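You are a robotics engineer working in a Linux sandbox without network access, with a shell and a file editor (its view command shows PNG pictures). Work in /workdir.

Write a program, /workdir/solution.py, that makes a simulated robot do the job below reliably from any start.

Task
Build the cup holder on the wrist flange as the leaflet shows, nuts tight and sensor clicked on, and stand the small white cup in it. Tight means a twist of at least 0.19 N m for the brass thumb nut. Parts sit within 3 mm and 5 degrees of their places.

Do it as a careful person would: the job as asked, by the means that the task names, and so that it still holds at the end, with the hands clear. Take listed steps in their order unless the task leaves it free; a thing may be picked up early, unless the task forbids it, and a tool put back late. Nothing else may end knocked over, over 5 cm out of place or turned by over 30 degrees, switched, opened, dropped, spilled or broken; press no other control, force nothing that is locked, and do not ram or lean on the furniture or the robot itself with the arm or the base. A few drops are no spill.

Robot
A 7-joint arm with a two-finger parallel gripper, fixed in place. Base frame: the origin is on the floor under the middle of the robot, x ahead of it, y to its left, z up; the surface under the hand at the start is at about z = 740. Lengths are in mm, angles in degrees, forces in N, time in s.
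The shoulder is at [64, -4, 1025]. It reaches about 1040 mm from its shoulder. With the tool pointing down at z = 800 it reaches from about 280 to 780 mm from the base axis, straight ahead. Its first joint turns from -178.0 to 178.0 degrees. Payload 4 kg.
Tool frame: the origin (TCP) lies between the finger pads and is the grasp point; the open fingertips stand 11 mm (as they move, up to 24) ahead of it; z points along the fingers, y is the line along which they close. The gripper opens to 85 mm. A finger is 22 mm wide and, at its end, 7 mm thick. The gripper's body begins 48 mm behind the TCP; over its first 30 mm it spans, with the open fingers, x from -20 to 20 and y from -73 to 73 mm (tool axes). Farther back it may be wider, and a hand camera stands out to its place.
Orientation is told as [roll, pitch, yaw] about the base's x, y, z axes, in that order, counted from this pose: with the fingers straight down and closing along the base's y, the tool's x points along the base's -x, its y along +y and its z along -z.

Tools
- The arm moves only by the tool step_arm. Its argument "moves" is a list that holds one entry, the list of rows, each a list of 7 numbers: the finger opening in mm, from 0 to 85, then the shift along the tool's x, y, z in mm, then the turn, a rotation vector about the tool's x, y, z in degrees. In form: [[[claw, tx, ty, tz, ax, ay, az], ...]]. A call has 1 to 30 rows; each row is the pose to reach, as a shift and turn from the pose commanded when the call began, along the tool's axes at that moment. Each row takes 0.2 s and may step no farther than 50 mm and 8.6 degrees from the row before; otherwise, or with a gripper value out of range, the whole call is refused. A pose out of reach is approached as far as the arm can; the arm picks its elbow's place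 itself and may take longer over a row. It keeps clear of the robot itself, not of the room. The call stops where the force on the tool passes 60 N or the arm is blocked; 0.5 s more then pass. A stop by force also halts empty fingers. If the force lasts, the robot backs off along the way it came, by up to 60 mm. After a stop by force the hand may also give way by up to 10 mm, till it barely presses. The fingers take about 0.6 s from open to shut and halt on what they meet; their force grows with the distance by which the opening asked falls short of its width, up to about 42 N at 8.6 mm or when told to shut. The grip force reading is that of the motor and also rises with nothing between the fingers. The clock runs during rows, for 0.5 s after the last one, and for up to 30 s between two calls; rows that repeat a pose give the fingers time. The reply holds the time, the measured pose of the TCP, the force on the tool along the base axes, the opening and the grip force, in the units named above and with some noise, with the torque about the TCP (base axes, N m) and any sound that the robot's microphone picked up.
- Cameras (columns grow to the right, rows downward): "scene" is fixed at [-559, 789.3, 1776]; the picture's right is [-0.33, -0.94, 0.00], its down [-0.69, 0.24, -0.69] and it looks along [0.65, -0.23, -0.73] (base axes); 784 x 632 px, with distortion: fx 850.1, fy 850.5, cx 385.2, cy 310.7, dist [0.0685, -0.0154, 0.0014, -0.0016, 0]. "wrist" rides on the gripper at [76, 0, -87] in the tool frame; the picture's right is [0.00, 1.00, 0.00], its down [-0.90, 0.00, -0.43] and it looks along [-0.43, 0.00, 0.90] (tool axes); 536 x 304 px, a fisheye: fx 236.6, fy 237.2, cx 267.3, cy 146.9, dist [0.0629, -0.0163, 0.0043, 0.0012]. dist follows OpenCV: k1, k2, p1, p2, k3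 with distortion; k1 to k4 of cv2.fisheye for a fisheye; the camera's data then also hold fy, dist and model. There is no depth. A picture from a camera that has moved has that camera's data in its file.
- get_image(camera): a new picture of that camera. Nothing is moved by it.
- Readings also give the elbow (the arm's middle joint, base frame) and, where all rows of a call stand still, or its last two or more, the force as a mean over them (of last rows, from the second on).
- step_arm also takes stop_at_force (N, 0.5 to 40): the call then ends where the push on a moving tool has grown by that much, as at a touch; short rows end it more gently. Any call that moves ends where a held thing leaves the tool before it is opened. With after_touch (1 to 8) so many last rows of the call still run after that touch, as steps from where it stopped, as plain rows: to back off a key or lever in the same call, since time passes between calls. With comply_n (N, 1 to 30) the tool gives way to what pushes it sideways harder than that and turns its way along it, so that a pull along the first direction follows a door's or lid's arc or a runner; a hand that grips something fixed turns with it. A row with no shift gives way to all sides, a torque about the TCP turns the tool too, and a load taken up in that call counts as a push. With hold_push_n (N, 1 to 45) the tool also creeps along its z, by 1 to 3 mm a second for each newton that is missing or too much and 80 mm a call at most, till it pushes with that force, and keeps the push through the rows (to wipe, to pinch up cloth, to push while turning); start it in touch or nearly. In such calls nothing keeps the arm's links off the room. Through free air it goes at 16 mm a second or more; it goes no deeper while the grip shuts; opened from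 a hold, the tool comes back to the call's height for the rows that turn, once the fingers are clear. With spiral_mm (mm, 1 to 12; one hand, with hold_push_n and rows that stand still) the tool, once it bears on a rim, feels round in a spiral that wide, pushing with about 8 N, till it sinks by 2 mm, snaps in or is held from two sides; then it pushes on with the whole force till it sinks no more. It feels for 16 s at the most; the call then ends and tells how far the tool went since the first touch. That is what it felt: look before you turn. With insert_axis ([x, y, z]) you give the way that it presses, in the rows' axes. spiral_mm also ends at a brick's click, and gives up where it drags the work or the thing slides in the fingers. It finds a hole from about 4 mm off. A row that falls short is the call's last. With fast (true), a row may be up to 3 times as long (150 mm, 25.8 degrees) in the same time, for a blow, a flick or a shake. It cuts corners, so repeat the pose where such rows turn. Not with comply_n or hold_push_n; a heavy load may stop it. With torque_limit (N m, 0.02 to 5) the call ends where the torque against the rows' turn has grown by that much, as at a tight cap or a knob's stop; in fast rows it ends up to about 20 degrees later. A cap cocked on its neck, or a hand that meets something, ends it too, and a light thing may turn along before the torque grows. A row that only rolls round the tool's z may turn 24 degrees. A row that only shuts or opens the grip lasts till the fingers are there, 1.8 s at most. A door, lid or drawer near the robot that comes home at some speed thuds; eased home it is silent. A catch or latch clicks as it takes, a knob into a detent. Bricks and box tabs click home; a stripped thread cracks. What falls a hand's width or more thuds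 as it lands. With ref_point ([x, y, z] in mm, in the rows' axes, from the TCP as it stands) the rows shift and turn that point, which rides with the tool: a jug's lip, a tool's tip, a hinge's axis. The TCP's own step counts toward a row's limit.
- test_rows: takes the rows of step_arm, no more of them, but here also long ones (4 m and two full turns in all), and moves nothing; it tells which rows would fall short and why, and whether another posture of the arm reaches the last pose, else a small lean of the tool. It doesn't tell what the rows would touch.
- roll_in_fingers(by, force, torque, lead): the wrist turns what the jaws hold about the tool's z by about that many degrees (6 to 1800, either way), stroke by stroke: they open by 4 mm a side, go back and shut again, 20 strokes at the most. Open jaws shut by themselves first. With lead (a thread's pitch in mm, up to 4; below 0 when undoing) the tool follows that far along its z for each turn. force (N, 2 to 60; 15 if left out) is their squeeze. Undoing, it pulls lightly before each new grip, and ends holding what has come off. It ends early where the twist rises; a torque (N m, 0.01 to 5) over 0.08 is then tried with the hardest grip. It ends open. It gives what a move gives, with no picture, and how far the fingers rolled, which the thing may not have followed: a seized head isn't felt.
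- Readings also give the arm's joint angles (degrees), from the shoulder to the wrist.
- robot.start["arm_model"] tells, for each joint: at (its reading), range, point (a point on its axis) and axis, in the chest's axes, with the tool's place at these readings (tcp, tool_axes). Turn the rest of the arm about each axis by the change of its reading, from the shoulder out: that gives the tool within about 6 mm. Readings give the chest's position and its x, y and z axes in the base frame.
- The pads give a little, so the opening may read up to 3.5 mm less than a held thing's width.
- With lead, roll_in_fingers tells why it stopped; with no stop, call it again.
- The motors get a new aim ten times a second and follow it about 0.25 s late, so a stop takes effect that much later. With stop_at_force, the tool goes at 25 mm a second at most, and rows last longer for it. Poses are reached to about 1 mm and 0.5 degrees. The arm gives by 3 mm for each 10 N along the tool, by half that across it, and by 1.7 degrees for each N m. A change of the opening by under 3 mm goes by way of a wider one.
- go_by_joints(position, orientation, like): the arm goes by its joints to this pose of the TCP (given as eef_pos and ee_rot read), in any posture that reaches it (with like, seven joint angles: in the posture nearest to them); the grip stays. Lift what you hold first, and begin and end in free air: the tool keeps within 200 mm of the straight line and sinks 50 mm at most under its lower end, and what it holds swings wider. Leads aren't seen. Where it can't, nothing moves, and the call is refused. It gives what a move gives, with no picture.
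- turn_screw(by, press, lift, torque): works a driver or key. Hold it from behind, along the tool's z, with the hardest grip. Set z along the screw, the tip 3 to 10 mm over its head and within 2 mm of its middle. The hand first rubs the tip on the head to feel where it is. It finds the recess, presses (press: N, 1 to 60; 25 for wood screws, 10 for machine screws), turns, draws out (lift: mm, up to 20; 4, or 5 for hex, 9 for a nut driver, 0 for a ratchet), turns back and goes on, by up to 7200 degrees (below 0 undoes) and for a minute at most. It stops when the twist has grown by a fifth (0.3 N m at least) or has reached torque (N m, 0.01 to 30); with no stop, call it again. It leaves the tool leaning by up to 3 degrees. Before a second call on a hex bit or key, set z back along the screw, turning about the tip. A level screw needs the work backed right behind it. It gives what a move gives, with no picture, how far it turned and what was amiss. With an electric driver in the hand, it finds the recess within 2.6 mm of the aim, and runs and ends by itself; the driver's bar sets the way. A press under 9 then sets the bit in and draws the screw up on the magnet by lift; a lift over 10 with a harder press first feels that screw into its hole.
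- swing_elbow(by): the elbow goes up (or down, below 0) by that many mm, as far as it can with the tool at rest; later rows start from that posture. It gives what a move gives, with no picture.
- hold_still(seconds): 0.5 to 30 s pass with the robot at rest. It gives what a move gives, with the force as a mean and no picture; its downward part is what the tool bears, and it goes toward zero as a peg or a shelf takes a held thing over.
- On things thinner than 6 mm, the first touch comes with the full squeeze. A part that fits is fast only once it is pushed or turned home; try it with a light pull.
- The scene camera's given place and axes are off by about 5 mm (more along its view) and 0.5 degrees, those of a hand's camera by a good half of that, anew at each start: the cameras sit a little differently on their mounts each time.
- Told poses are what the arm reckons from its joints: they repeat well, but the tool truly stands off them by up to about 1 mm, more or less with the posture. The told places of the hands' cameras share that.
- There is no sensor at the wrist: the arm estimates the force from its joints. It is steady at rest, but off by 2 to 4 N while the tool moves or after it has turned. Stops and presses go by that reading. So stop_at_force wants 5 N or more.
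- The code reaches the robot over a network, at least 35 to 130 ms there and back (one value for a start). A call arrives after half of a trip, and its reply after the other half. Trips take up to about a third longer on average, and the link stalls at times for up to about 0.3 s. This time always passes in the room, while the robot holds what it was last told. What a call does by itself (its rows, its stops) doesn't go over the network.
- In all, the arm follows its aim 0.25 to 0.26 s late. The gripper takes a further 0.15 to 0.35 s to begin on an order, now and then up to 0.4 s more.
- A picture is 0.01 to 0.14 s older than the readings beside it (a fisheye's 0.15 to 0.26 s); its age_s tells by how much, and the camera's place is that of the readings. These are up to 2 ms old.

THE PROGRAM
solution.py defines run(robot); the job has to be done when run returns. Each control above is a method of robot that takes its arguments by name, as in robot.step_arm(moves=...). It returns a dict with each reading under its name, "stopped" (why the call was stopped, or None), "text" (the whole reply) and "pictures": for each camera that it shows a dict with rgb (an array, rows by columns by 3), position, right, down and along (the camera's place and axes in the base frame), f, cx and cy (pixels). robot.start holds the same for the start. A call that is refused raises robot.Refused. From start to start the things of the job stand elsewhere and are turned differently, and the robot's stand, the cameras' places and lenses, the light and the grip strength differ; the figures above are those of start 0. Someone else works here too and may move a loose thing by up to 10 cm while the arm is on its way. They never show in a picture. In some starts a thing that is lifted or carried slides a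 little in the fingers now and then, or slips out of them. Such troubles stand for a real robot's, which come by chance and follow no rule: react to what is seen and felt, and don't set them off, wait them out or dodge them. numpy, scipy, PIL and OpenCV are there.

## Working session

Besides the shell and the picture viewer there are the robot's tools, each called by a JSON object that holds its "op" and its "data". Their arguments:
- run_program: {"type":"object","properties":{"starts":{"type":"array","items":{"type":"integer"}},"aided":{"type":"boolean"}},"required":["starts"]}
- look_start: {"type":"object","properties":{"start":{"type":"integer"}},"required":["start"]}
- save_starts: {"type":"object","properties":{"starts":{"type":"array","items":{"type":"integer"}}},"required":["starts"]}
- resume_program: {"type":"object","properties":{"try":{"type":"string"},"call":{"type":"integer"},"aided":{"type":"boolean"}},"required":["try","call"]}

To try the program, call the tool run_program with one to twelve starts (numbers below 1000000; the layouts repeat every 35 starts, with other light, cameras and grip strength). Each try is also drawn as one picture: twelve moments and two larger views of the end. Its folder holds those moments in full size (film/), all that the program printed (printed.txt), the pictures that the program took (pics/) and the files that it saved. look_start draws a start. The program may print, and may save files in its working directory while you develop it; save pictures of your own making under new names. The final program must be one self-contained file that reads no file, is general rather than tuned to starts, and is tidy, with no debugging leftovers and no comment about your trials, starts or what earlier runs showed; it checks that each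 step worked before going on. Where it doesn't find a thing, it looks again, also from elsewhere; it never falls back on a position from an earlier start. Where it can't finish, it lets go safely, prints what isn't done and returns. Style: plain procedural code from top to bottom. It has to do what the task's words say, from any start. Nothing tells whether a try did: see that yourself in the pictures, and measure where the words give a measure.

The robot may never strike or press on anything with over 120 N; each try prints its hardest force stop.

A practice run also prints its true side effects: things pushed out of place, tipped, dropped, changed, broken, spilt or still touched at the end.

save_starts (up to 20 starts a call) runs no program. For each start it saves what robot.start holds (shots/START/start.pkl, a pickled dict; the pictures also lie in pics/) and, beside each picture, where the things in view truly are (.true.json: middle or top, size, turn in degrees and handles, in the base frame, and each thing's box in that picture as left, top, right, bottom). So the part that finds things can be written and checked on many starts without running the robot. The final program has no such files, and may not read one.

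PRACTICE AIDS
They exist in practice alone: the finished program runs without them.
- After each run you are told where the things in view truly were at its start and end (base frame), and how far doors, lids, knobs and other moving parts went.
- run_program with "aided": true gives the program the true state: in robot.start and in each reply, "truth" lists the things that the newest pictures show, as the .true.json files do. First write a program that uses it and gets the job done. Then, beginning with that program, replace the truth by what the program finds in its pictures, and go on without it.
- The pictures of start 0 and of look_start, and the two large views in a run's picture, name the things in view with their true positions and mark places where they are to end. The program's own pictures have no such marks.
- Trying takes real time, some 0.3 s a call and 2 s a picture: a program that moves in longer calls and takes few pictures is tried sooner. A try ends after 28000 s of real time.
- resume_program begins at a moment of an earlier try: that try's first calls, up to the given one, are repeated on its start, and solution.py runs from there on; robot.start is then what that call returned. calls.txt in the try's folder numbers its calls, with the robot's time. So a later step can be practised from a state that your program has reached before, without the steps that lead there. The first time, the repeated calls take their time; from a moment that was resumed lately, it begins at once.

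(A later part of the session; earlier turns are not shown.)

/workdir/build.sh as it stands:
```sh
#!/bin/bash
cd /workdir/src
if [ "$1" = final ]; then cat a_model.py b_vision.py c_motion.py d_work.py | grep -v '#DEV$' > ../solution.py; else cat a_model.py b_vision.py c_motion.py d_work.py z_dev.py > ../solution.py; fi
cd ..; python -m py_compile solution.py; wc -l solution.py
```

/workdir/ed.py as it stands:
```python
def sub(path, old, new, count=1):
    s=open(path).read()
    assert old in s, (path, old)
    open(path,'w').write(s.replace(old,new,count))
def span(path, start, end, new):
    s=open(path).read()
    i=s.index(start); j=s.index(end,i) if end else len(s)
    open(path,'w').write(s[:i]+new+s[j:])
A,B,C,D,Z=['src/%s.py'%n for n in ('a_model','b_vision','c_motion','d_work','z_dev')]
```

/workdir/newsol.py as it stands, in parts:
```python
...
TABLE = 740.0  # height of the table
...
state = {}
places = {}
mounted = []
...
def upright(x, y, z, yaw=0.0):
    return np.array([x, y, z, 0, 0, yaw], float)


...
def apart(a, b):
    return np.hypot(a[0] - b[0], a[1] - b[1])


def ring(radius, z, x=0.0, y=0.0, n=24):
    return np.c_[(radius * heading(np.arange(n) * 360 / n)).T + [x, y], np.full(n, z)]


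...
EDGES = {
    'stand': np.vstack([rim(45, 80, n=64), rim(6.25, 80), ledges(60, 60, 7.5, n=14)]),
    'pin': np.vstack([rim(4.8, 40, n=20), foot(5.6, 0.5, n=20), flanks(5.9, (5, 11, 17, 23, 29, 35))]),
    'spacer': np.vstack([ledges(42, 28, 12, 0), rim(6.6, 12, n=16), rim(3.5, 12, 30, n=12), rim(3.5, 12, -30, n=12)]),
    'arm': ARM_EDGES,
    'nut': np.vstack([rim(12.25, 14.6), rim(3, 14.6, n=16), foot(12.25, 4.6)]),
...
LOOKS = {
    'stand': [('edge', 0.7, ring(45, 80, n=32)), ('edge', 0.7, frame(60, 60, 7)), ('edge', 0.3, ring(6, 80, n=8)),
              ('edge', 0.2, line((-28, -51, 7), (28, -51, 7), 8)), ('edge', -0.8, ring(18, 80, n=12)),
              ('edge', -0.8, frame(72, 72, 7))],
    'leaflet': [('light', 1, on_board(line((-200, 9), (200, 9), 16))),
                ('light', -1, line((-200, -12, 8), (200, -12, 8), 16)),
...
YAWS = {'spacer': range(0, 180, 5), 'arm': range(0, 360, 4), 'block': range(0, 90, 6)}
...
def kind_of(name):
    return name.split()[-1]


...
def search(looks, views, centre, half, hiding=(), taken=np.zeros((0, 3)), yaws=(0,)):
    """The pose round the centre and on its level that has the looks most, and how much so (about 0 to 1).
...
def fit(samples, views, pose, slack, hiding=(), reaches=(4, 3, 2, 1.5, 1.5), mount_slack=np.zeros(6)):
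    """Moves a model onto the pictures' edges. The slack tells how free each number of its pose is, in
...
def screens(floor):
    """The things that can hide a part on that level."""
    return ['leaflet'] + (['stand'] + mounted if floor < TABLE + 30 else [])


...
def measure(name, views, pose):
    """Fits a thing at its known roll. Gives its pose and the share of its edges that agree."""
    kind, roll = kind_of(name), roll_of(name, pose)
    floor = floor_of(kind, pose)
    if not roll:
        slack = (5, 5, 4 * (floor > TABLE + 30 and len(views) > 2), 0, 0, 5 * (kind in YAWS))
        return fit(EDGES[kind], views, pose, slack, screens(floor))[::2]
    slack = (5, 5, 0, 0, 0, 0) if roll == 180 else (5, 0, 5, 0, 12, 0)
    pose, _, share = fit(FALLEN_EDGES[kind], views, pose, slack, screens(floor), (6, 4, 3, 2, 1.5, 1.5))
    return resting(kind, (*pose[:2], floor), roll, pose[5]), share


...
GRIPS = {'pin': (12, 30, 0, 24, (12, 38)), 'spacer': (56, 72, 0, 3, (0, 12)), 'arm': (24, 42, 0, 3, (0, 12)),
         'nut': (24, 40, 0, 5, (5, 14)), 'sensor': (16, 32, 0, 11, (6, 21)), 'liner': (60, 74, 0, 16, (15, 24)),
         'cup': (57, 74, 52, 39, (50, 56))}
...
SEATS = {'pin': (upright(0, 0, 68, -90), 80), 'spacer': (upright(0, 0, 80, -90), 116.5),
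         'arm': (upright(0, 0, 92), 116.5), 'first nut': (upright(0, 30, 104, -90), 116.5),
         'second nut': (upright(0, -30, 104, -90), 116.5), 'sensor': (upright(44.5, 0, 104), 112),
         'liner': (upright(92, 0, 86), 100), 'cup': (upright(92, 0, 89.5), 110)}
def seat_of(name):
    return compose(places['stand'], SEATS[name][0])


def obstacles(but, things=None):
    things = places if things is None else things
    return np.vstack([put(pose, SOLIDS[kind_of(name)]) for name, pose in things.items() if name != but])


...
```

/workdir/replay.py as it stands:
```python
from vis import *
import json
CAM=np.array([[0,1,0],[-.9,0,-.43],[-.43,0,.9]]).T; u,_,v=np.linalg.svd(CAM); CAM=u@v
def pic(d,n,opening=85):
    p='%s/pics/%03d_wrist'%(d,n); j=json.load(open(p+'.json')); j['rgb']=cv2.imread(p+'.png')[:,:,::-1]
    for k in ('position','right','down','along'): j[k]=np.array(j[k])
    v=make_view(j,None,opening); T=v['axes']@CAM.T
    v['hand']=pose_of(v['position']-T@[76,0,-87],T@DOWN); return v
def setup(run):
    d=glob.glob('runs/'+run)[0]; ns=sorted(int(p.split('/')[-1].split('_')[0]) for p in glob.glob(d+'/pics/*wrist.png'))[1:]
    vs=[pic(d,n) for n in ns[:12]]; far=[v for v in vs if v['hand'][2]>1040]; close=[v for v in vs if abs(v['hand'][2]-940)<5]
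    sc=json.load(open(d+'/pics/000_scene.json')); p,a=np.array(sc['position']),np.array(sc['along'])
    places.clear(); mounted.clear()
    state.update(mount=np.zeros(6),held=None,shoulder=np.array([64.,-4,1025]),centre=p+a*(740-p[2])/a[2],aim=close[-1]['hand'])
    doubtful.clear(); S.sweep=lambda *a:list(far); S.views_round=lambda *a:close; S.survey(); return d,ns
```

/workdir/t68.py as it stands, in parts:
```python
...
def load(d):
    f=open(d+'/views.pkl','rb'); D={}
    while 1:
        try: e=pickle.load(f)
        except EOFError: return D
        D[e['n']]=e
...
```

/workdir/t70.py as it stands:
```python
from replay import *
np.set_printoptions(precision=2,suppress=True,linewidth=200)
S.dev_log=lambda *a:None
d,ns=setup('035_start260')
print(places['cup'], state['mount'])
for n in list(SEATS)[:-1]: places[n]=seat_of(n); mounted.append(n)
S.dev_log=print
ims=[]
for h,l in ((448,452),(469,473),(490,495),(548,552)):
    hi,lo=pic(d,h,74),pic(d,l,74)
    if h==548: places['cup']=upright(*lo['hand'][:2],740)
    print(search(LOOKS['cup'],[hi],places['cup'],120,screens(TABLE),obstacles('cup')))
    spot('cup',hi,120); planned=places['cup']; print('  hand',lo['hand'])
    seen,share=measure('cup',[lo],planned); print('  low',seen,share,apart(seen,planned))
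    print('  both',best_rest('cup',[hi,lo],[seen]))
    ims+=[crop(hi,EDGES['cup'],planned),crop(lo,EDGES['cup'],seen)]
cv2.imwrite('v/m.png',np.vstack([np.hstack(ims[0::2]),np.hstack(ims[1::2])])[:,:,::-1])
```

View /workdir/v/m.png

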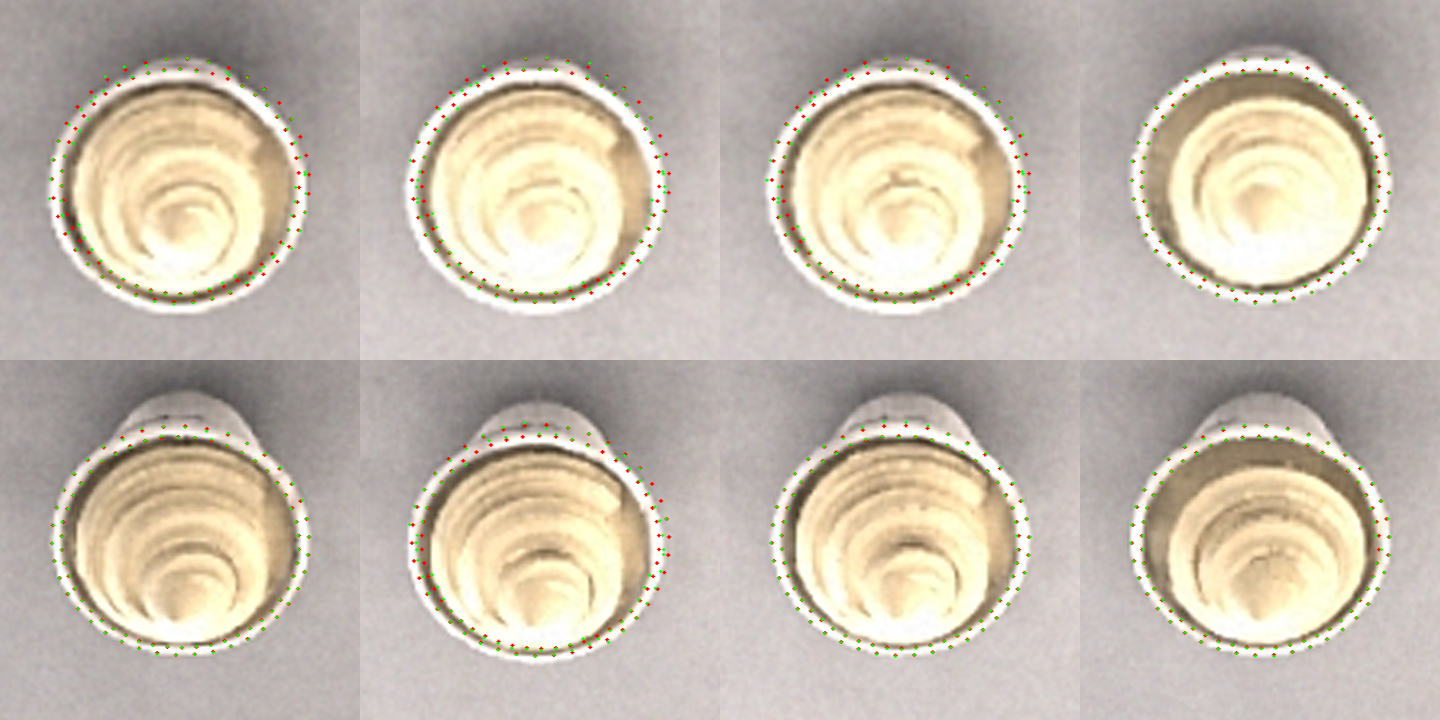

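```bash
cd /workdir && python - <<'EOF'
from ed import *
sub(D, '''    """Fits a thing at its known roll. Gives its pose and the share of its edges that agree."""
''', '''    """Fits a thing at its known roll. Gives its pose and the share of its edges that agree.
    The two edges of the cup's thin rim are easily mixed up, so it is fitted from all round."""
''')
sub(D, '''        return fit(EDGES[kind], views, pose, slack, screens(floor))[::2]
''', '''        starts = [pose] + [pose + upright(*shift) for shift in ring(2.5, 0, n=5) if kind == 'cup']
        return max((fit(EDGES[kind], views, start, slack, screens(floor))[::2] for start in starts),
                   key=lambda fitted: fitted[1])
''')
EOF
./build.sh; cp solution.py newsol.py; python t70.py | grep -v rest; cat > t71.py <<'EOF'
from replay import *
import pickle, sys, final_035 as O
O.state=state; O.places=places; O.mounted=mounted
S.dev_log=lambda *a:None
data=pickle.load(open('surveys0.pkl','rb'))+pickle.load(open('surveys1.pkl','rb'))
for e in data[int(sys.argv[1])::2]:
    d,ns=e['d'],e['ns']; places.clear(); places.update(e['places']); state.update(mount=e['mount']); state['table colour']=e['colour']; mounted.clear()
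    vs=[pic(d,n) for n in ns[:11]]; later=[pic(d,n,74) for n in ns[11:]]
    t,sh=measure('cup',vs,places['cup']); out=[]
    for v in [v for v in later if 990<v['position'][2]<1040 and apart(v['hand'],t)<15][:1]:
        p,s=search(LOOKS['cup'],[v],t,20,screens(TABLE),obstacles('cup'))
        for M in (O,S):
            q,a=M.measure('cup',[v],p); out.append('%.2f/%.1f'%(a,apart(q,t)))
    for n in list(SEATS)[:-1]: places[n]=seat_of(n); mounted.append(n)
    st=seat_of('cup'); ov=[v for v in later if v['position'][2]>995 and apart(v['hand'],st)<6]
    for tag,v in (('empty',ov[0]),('seat',ov[-1])) if len(ov)>1 else ():
        out.append(tag)
        for M in (O,S):
            q,a=M.measure('cup',[v],st); out.append('%.2f/%.1f'%(a,apart(q,st)))
        out.append('s%.2f'%search(LOOKS['cup'],[v],st,6,yaws=[st[5]])[1])
    print(d[5:],*out,flush=True)
EOF
(OMP_NUM_THREADS=1 python t71.py 0 >/tmp/a & OMP_NUM_THREADS=1 python t71.py 1 >/tmp/b; wait); cat /tmp/a /tmp/b; cp final_035.py solution.py
```

```text
1455 solution.py
[610.37 325.23 740.     0.     0.     0.  ] [ 4.55  1.19 -0.8  -0.3   0.14 -0.1 ]
(array([612.37, 329.23, 740.  ,   0.  ,   0.  ,   0.  ]), np.float32(1.3398504))
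spot cup [609.46 326.82 740.     0.    -0.     0.  ] 0.45 0.98 moved 1.8
  hand [ 612.92  328.03  855.41    0.11   -0.08 -150.2 ]
  low [609.05 326.5  740.     0.    -0.     0.  ] 0.9886363636363636 0.515943378494899
  both (array([609.23, 326.63, 740.  ,   0.  ,  -0.  ,   0.  ]), np.float64(0.9602272727272727))
(array([611.46, 328.82, 740.  ,   0.  ,   0.  ,   0.  ]), np.float32(1.1910069))
spot cup [609.5  326.51 740.     0.    -0.     0.  ] 0.45 0.95 moved 0.3
  hand [ 611.88  327.77  855.5     0.26    0.15 -150.  ]
  low [609.14 326.33 740.     0.    -0.     0.  ] 0.9545454545454546 0.4050573414612795
  both (array([609.22, 326.38, 740.  ,   0.  ,  -0.  ,   0.  ]), np.float64(0.9659090909090909))
(array([611.5 , 328.51, 740.  ,   0.  ,   0.  ,   0.  ]), np.float32(1.2054169))
spot cup [609.19 326.63 740.     0.    -0.     0.  ] 0.45 0.98 moved 0.3
  hand [ 611.76  327.46  855.63    0.14    0.2  -150.  ]
  low [609.08 326.36 740.     0.    -0.     0.  ] 0.9431818181818182 0.287832019852572
  both (array([609.1 , 326.43, 740.  ,   0.  ,  -0.  ,   0.  ]), np.float64(0.9715909090909091))
(array([574.54, 283.74, 740.  ,   0.  ,   0.  ,   0.  ]), np.float32(1.2003616))
spot cup [573.07 283.11 740.     0.    -0.     0.  ] 0.45 0.98 moved 3.0
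  hand [ 574.54  285.74  855.74   -0.12   -0.03 -150.18]
  low [572.81 283.02 740.     0.    -0.     0.  ] 0.9772727272727273 0.2689071952702852
  both (array([572.89, 283.05, 740.  ,   0.  ,  -0.  ,   0.  ]), np.float64(0.9772727272727273))
026_start103 1.00/0.5 1.00/0.5 empty 0.06/0.6 0.09/2.8 s-0.01 seat 0.99/0.1 0.99/0.1 s1.34
026_start123 0.98/0.3 0.98/0.3 empty 0.08/0.6 0.09/3.6 s0.09 seat 0.98/0.4 0.99/0.4 s1.45
026_start129 1.00/1.1 1.00/1.1 empty 0.09/2.6 0.10/1.1 s0.06 seat 0.94/0.7 0.94/0.7 s1.35
029_start113 0.93/0.7 0.93/0.7 empty 0.07/0.8 0.08/3.3 s0.02 seat 0.91/0.8 0.92/0.8 s1.49
029_start119 0.99/0.5 0.99/0.5 empty 0.08/1.9 0.09/2.8 s0.07 seat 0.94/1.1 0.95/1.0 s1.45
029_start133 0.99/0.3 0.99/0.3 empty 0.07/2.0 0.12/3.9 s0.06 seat 0.98/0.8 0.98/0.8 s1.30
033_start105 1.00/0.4 1.00/0.4 empty 0.08/2.0 0.10/3.8 s0.07 seat 0.97/1.3 0.97/1.3 s1.30
033_start109 0.99/0.6 0.99/0.6 empty 0.11/1.7 0.11/1.7 s0.09 seat 1.00/0.5 1.00/0.5 s1.25
033_start121 0.95/2.5 0.95/2.5 empty 0.12/1.5 0.16/4.4 s-0.02 seat 0.92/0.7 0.92/0.7 s1.45
034_start118 0.93/0.1 0.93/0.1
034_start228 0.98/0.7 0.98/0.7 empty 0.06/1.0 0.10/2.4 s0.02 seat 0.99/0.4 0.99/0.4 s1.30
034_start240 1.00/2.4 1.00/2.4 empty 0.07/1.2 0.09/3.5 s0.08 seat 0.93/1.5 0.93/1.5 s1.42
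026_start104 0.97/1.3 0.97/1.3 empty 0.06/1.8 0.07/1.6 s0.11 seat 0.99/1.5 0.99/1.5 s1.42
026_start125 0.99/0.2 0.99/0.2 empty 0.08/1.8 0.11/3.0 s0.07 seat 0.98/1.4 0.98/1.4 s1.47
026_start130 0.75/0.8 0.76/0.8 empty 0.17/1.7 0.22/2.5 s0.27 seat 0.99/0.7 0.99/0.7 s1.24
029_start114 1.00/0.5 1.00/0.5 empty 0.16/1.2 0.19/3.3 s0.21 seat 0.95/1.1 0.95/1.1 s1.24
029_start120 1.00/0.5 1.00/0.5 empty 0.09/1.7 0.11/3.2 s0.11 seat 0.95/0.8 0.95/0.8 s1.14
029_start136 1.00/0.0 1.00/0.0 empty 0.08/0.7 0.10/4.1 s0.04 seat 1.00/1.4 1.00/1.4 s1.27
033_start106 0.95/0.6 0.97/0.6 empty 0.06/1.2 0.09/0.7 s0.05 seat 0.99/0.8 0.99/0.8 s1.49
033_start110 1.00/0.5 1.00/0.5 empty 0.05/1.6 0.10/3.8 s0.04 seat 0.97/1.5 0.97/1.5 s1.31
033_start122 0.99/0.5 0.99/0.5 empty 0.22/0.6 0.24/3.1 s0.57 seat 1.00/1.3 1.00/1.3 s1.30
034_start213 0.98/0.6 0.98/0.6 empty 0.10/1.5 0.15/4.0 s0.02 seat 0.99/0.6 0.99/0.6 s1.49
034_start230 0.95/3.3 0.95/3.3 empty 0.06/1.4 0.08/3.7 s0.06 seat 0.90/0.5 0.90/0.5 s1.37
034_start241 1.00/1.9 1.00/1.9 empty 0.07/1.6 0.08/2.6 s0.01 seat 0.99/0.7 0.99/0.7 s1.34
026_start111 1.00/0.2 1.00/0.2 empty 0.08/0.6 0.11/4.1 s0.10 seat 0.99/0.4 0.99/0.4 s1.46
026_start126 0.55/2.9 0.99/0.5 empty 0.07/1.1 0.10/3.5 s0.03 seat 1.00/0.9 1.00/0.9 s1.42
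026_start131 0.99/1.5 0.99/1.5 empty 0.18/1.6 0.19/3.6 s0.02 seat 0.99/0.3 0.99/0.3 s1.29
029_start116 1.00/0.4 1.00/0.4 empty 0.09/1.1 0.09/1.1 s0.04 seat 0.99/0.3 0.99/0.3 s1.33
029_start124 0.99/0.6 0.99/0.6 empty 0.08/2.1 0.12/3.7 s0.07 seat 0.99/0.4 0.99/0.4 s1.20
029_start160 0.99/2.8 0.99/2.8 empty 0.05/1.1 0.09/4.2 s0.12 seat 0.90/1.0 0.91/1.1 s1.54
033_start107 0.61/2.3 0.97/0.4 empty 0.08/0.5 0.10/4.1 s0.03 seat 0.98/1.4 0.98/1.4 s1.34
033_start112 0.53/2.5 0.88/0.6 empty 0.07/0.9 0.08/2.6 s0.08 seat 0.95/0.5 0.95/0.5 s1.34
033_start127 0.97/0.4 0.97/0.4 empty 0.08/0.2 0.10/4.2 s0.02 seat 0.98/0.9 0.98/0.9 s1.54
034_start217 0.92/0.3 0.92/0.3
034_start237 0.99/0.8 0.99/0.8 empty 0.06/0.4 0.09/3.1 s0.09 seat 0.95/0.5 0.95/0.5 s1.40
034_start242 1.00/3.0 1.00/3.0 empty 0.08/2.2 0.12/4.3 s0.08 seat 0.99/0.5 0.99/0.5 s1.38
026_start115 0.98/1.0 0.98/1.0 empty 0.08/2.2 0.11/4.9 s0.08 seat 0.95/1.0 0.95/1.0 s1.40
026_start128 0.95/3.0 0.95/3.0 empty 0.07/0.4 0.10/5.2 s0.09 seat 0.95/0.9 0.95/0.9 s1.27
026_start135 1.00/0.8 1.00/0.8 empty 0.10/2.0 0.11/3.3 s0.07 seat 0.95/0.8 0.95/0.8 s1.40
029_start117 0.98/0.3 0.99/0.3 empty 0.17/1.9 0.22/2.4 s0.72 seat 0.95/0.8 0.95/0.8 s1.40
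029_start132 0.95/3.0 0.95/3.0 empty 0.05/1.7 0.09/3.1 s0.10 seat 0.94/0.3 0.94/0.3 s1.41
029_start165 0.72/0.2 0.73/0.2 empty 0.11/1.1 0.15/3.3 s0.25 seat 0.57/1.5 0.94/1.6 s1.47
033_start108 1.00/0.4 1.00/0.4 empty 0.07/1.2 0.12/3.4 s0.02 seat 1.00/0.2 1.00/0.2 s1.32
033_start118 0.91/0.2 0.91/0.2
033_start134 0.97/2.6 0.98/2.6 empty 0.08/1.4 0.11/3.6 s0.06 seat 0.94/0.8 0.95/0.8 s1.33
034_start223 0.91/0.3 0.91/0.3 empty 0.12/1.4 0.17/3.4 s-0.02 seat 0.97/0.9 0.97/0.9 s1.40
034_start238 0.98/0.1 0.98/0.1 empty 0.09/1.0 0.09/1.0 s0.15 seat 0.94/1.2 0.94/1.2 s1.36
034_start243 0.58/2.8 0.99/0.3 empty 0.06/2.4 0.09/4.5 s0.04 seat 0.97/0.3 0.98/0.3 s1.27
```

```bash
cd /workdir && cp newsol.py solution.py && cat > t72.py <<'EOF'
from replay import *
import pickle, sys
S.dev_log=lambda *a:None
data=pickle.load(open('surveys0.pkl','rb'))+pickle.load(open('surveys1.pkl','rb'))
for e in data[int(sys.argv[1])::2]:
    d,ns=e['d'],e['ns']; places.clear(); places.update(e['places']); state.update(mount=e['mount']); state['table colour']=e['colour']; mounted.clear()
    vs=[pic(d,n) for n in ns[:11]]; later=[pic(d,n,40) for n in ns[11:90]]
    for name in list(SEATS)[:-1]:
        k=kind_of(name); t,sh=measure(name,vs,places[name])
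        for i,v in enumerate(later[:-1]):
            lo=later[i+1]
            if 990<v['position'][2]<1040 and apart(v['hand'],t)<55 and apart(v['hand'],lo['hand'])<15 and lo['position'][2]<945:
                v['opening']=lo['opening']=GRIPS[k][1]
                p,s=search(LOOKS[k],[v],t,20,screens(TABLE),obstacles(name),YAWS.get(k,[0]))
                q,a=measure(name,[v],p); q2,a2=measure(name,[v],places[name])
                q3,a3=max((measure(name,[v],p+upright(*x)) for x in ring(2.5,0,n=5)),key=lambda f:f[1])
                l,b=measure(name,[lo],q)
                if apart(l,t)<8 and b>0.4 and (a<0.75 or apart(l,q)>1.5):
                    print(d[5:],name,'score %.2f first %.2f/%.1f last %.2f/%.1f multi %.2f/%.1f low %.2f'%(s,a,apart(q,l),a2,apart(q2,l),a3,apart(q3,l),b),flush=True)
                break
EOF
(OMP_NUM_THREADS=1 python t72.py 0 >/tmp/a & OMP_NUM_THREADS=1 python t72.py 1 >/tmp/b; wait); cat /tmp/a /tmp/b; cp final_035.py solution.py
```

```text
029_start113 spacer score 1.20 first 0.70/1.4 last 0.71/1.4 multi 0.71/1.4 low 0.97
033_start105 pin score 0.99 first 0.60/0.2 last 0.60/0.1 multi 0.60/2.8 low 0.85
033_start121 pin score 0.99 first 0.70/0.8 last 0.70/1.1 multi 0.80/0.9 low 0.81
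026_start104 pin score 0.99 first 0.74/0.3 last 0.74/0.3 multi 0.74/0.3 low 0.64
029_start136 first nut score 0.80 first 0.61/0.4 last 0.61/0.3 multi 0.63/0.6 low 0.98
026_start135 pin score 0.99 first 0.50/1.1 last 0.50/1.1 multi 0.60/1.8 low 0.65
033_start134 spacer score 1.05 first 0.74/1.0 last 0.74/1.0 multi 0.74/1.0 low 0.68
```

```bash
cd /workdir && ls && cat build.sh && diff <(cat final_035.py) solution.py && echo same
```

```text
__pycache__
body.py
build.sh
camlist.py
devlib.py
e1.py
e2.py
e3.py
ed.py
efit.py
ends.py
exp_curve.py
exp_torque.py
final_026.py
final_029.py
final_033.py
final_034.py
final_035.py
geo.py
layouts.pkl
lint.py
mkstate.py
mont.py
newsol.py
pairs.py
par0.pkl
pics
replay.py
rolls.py
runs
shots
solution.py
src
src_v1
src_v2
src_v3
src_v4
src_v5
src_v6
src_v7
start0
strip.py
summ.py
surveys0.pkl
surveys1.pkl
t1.py
t10.py
t11.py
t12.out
t12.py
t13.py
t14.py
t15.py
t16.py
t17.py
t18.py
t2.py
t20.py
t21.py
t22.py
t23.py
t24.py
t25.py
t26.py
t27.py
t28.py
t3.py
t30.py
t31.py
t4.py
t40.py
t41.py
t42.py
t43.py
t44.py
t45.py
t46.py
t47.py
t5.py
t50.py
t51.py
t52.py
t53.py
t54.py
t55.py
t56.py
t57.py
t58.py
t59.py
t6.py
t60.py
t61.py
t62.py
t63.py
t64.py
t65.py
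t66.py
t67.py
t68.py
t7.py
t70.py
t71.py
t72.py
t8.py
t9.py
v
vis.py
#!/bin/bash
cd /workdir/src
if [ "$1" = final ]; then cat a_model.py b_vision.py c_motion.py d_work.py | grep -v '#DEV$' > ../solution.py; else cat a_model.py b_vision.py c_motion.py d_work.py z_dev.py > ../solution.py; fi
cd ..; python -m py_compile solution.py; wc -l solution.py
same
```

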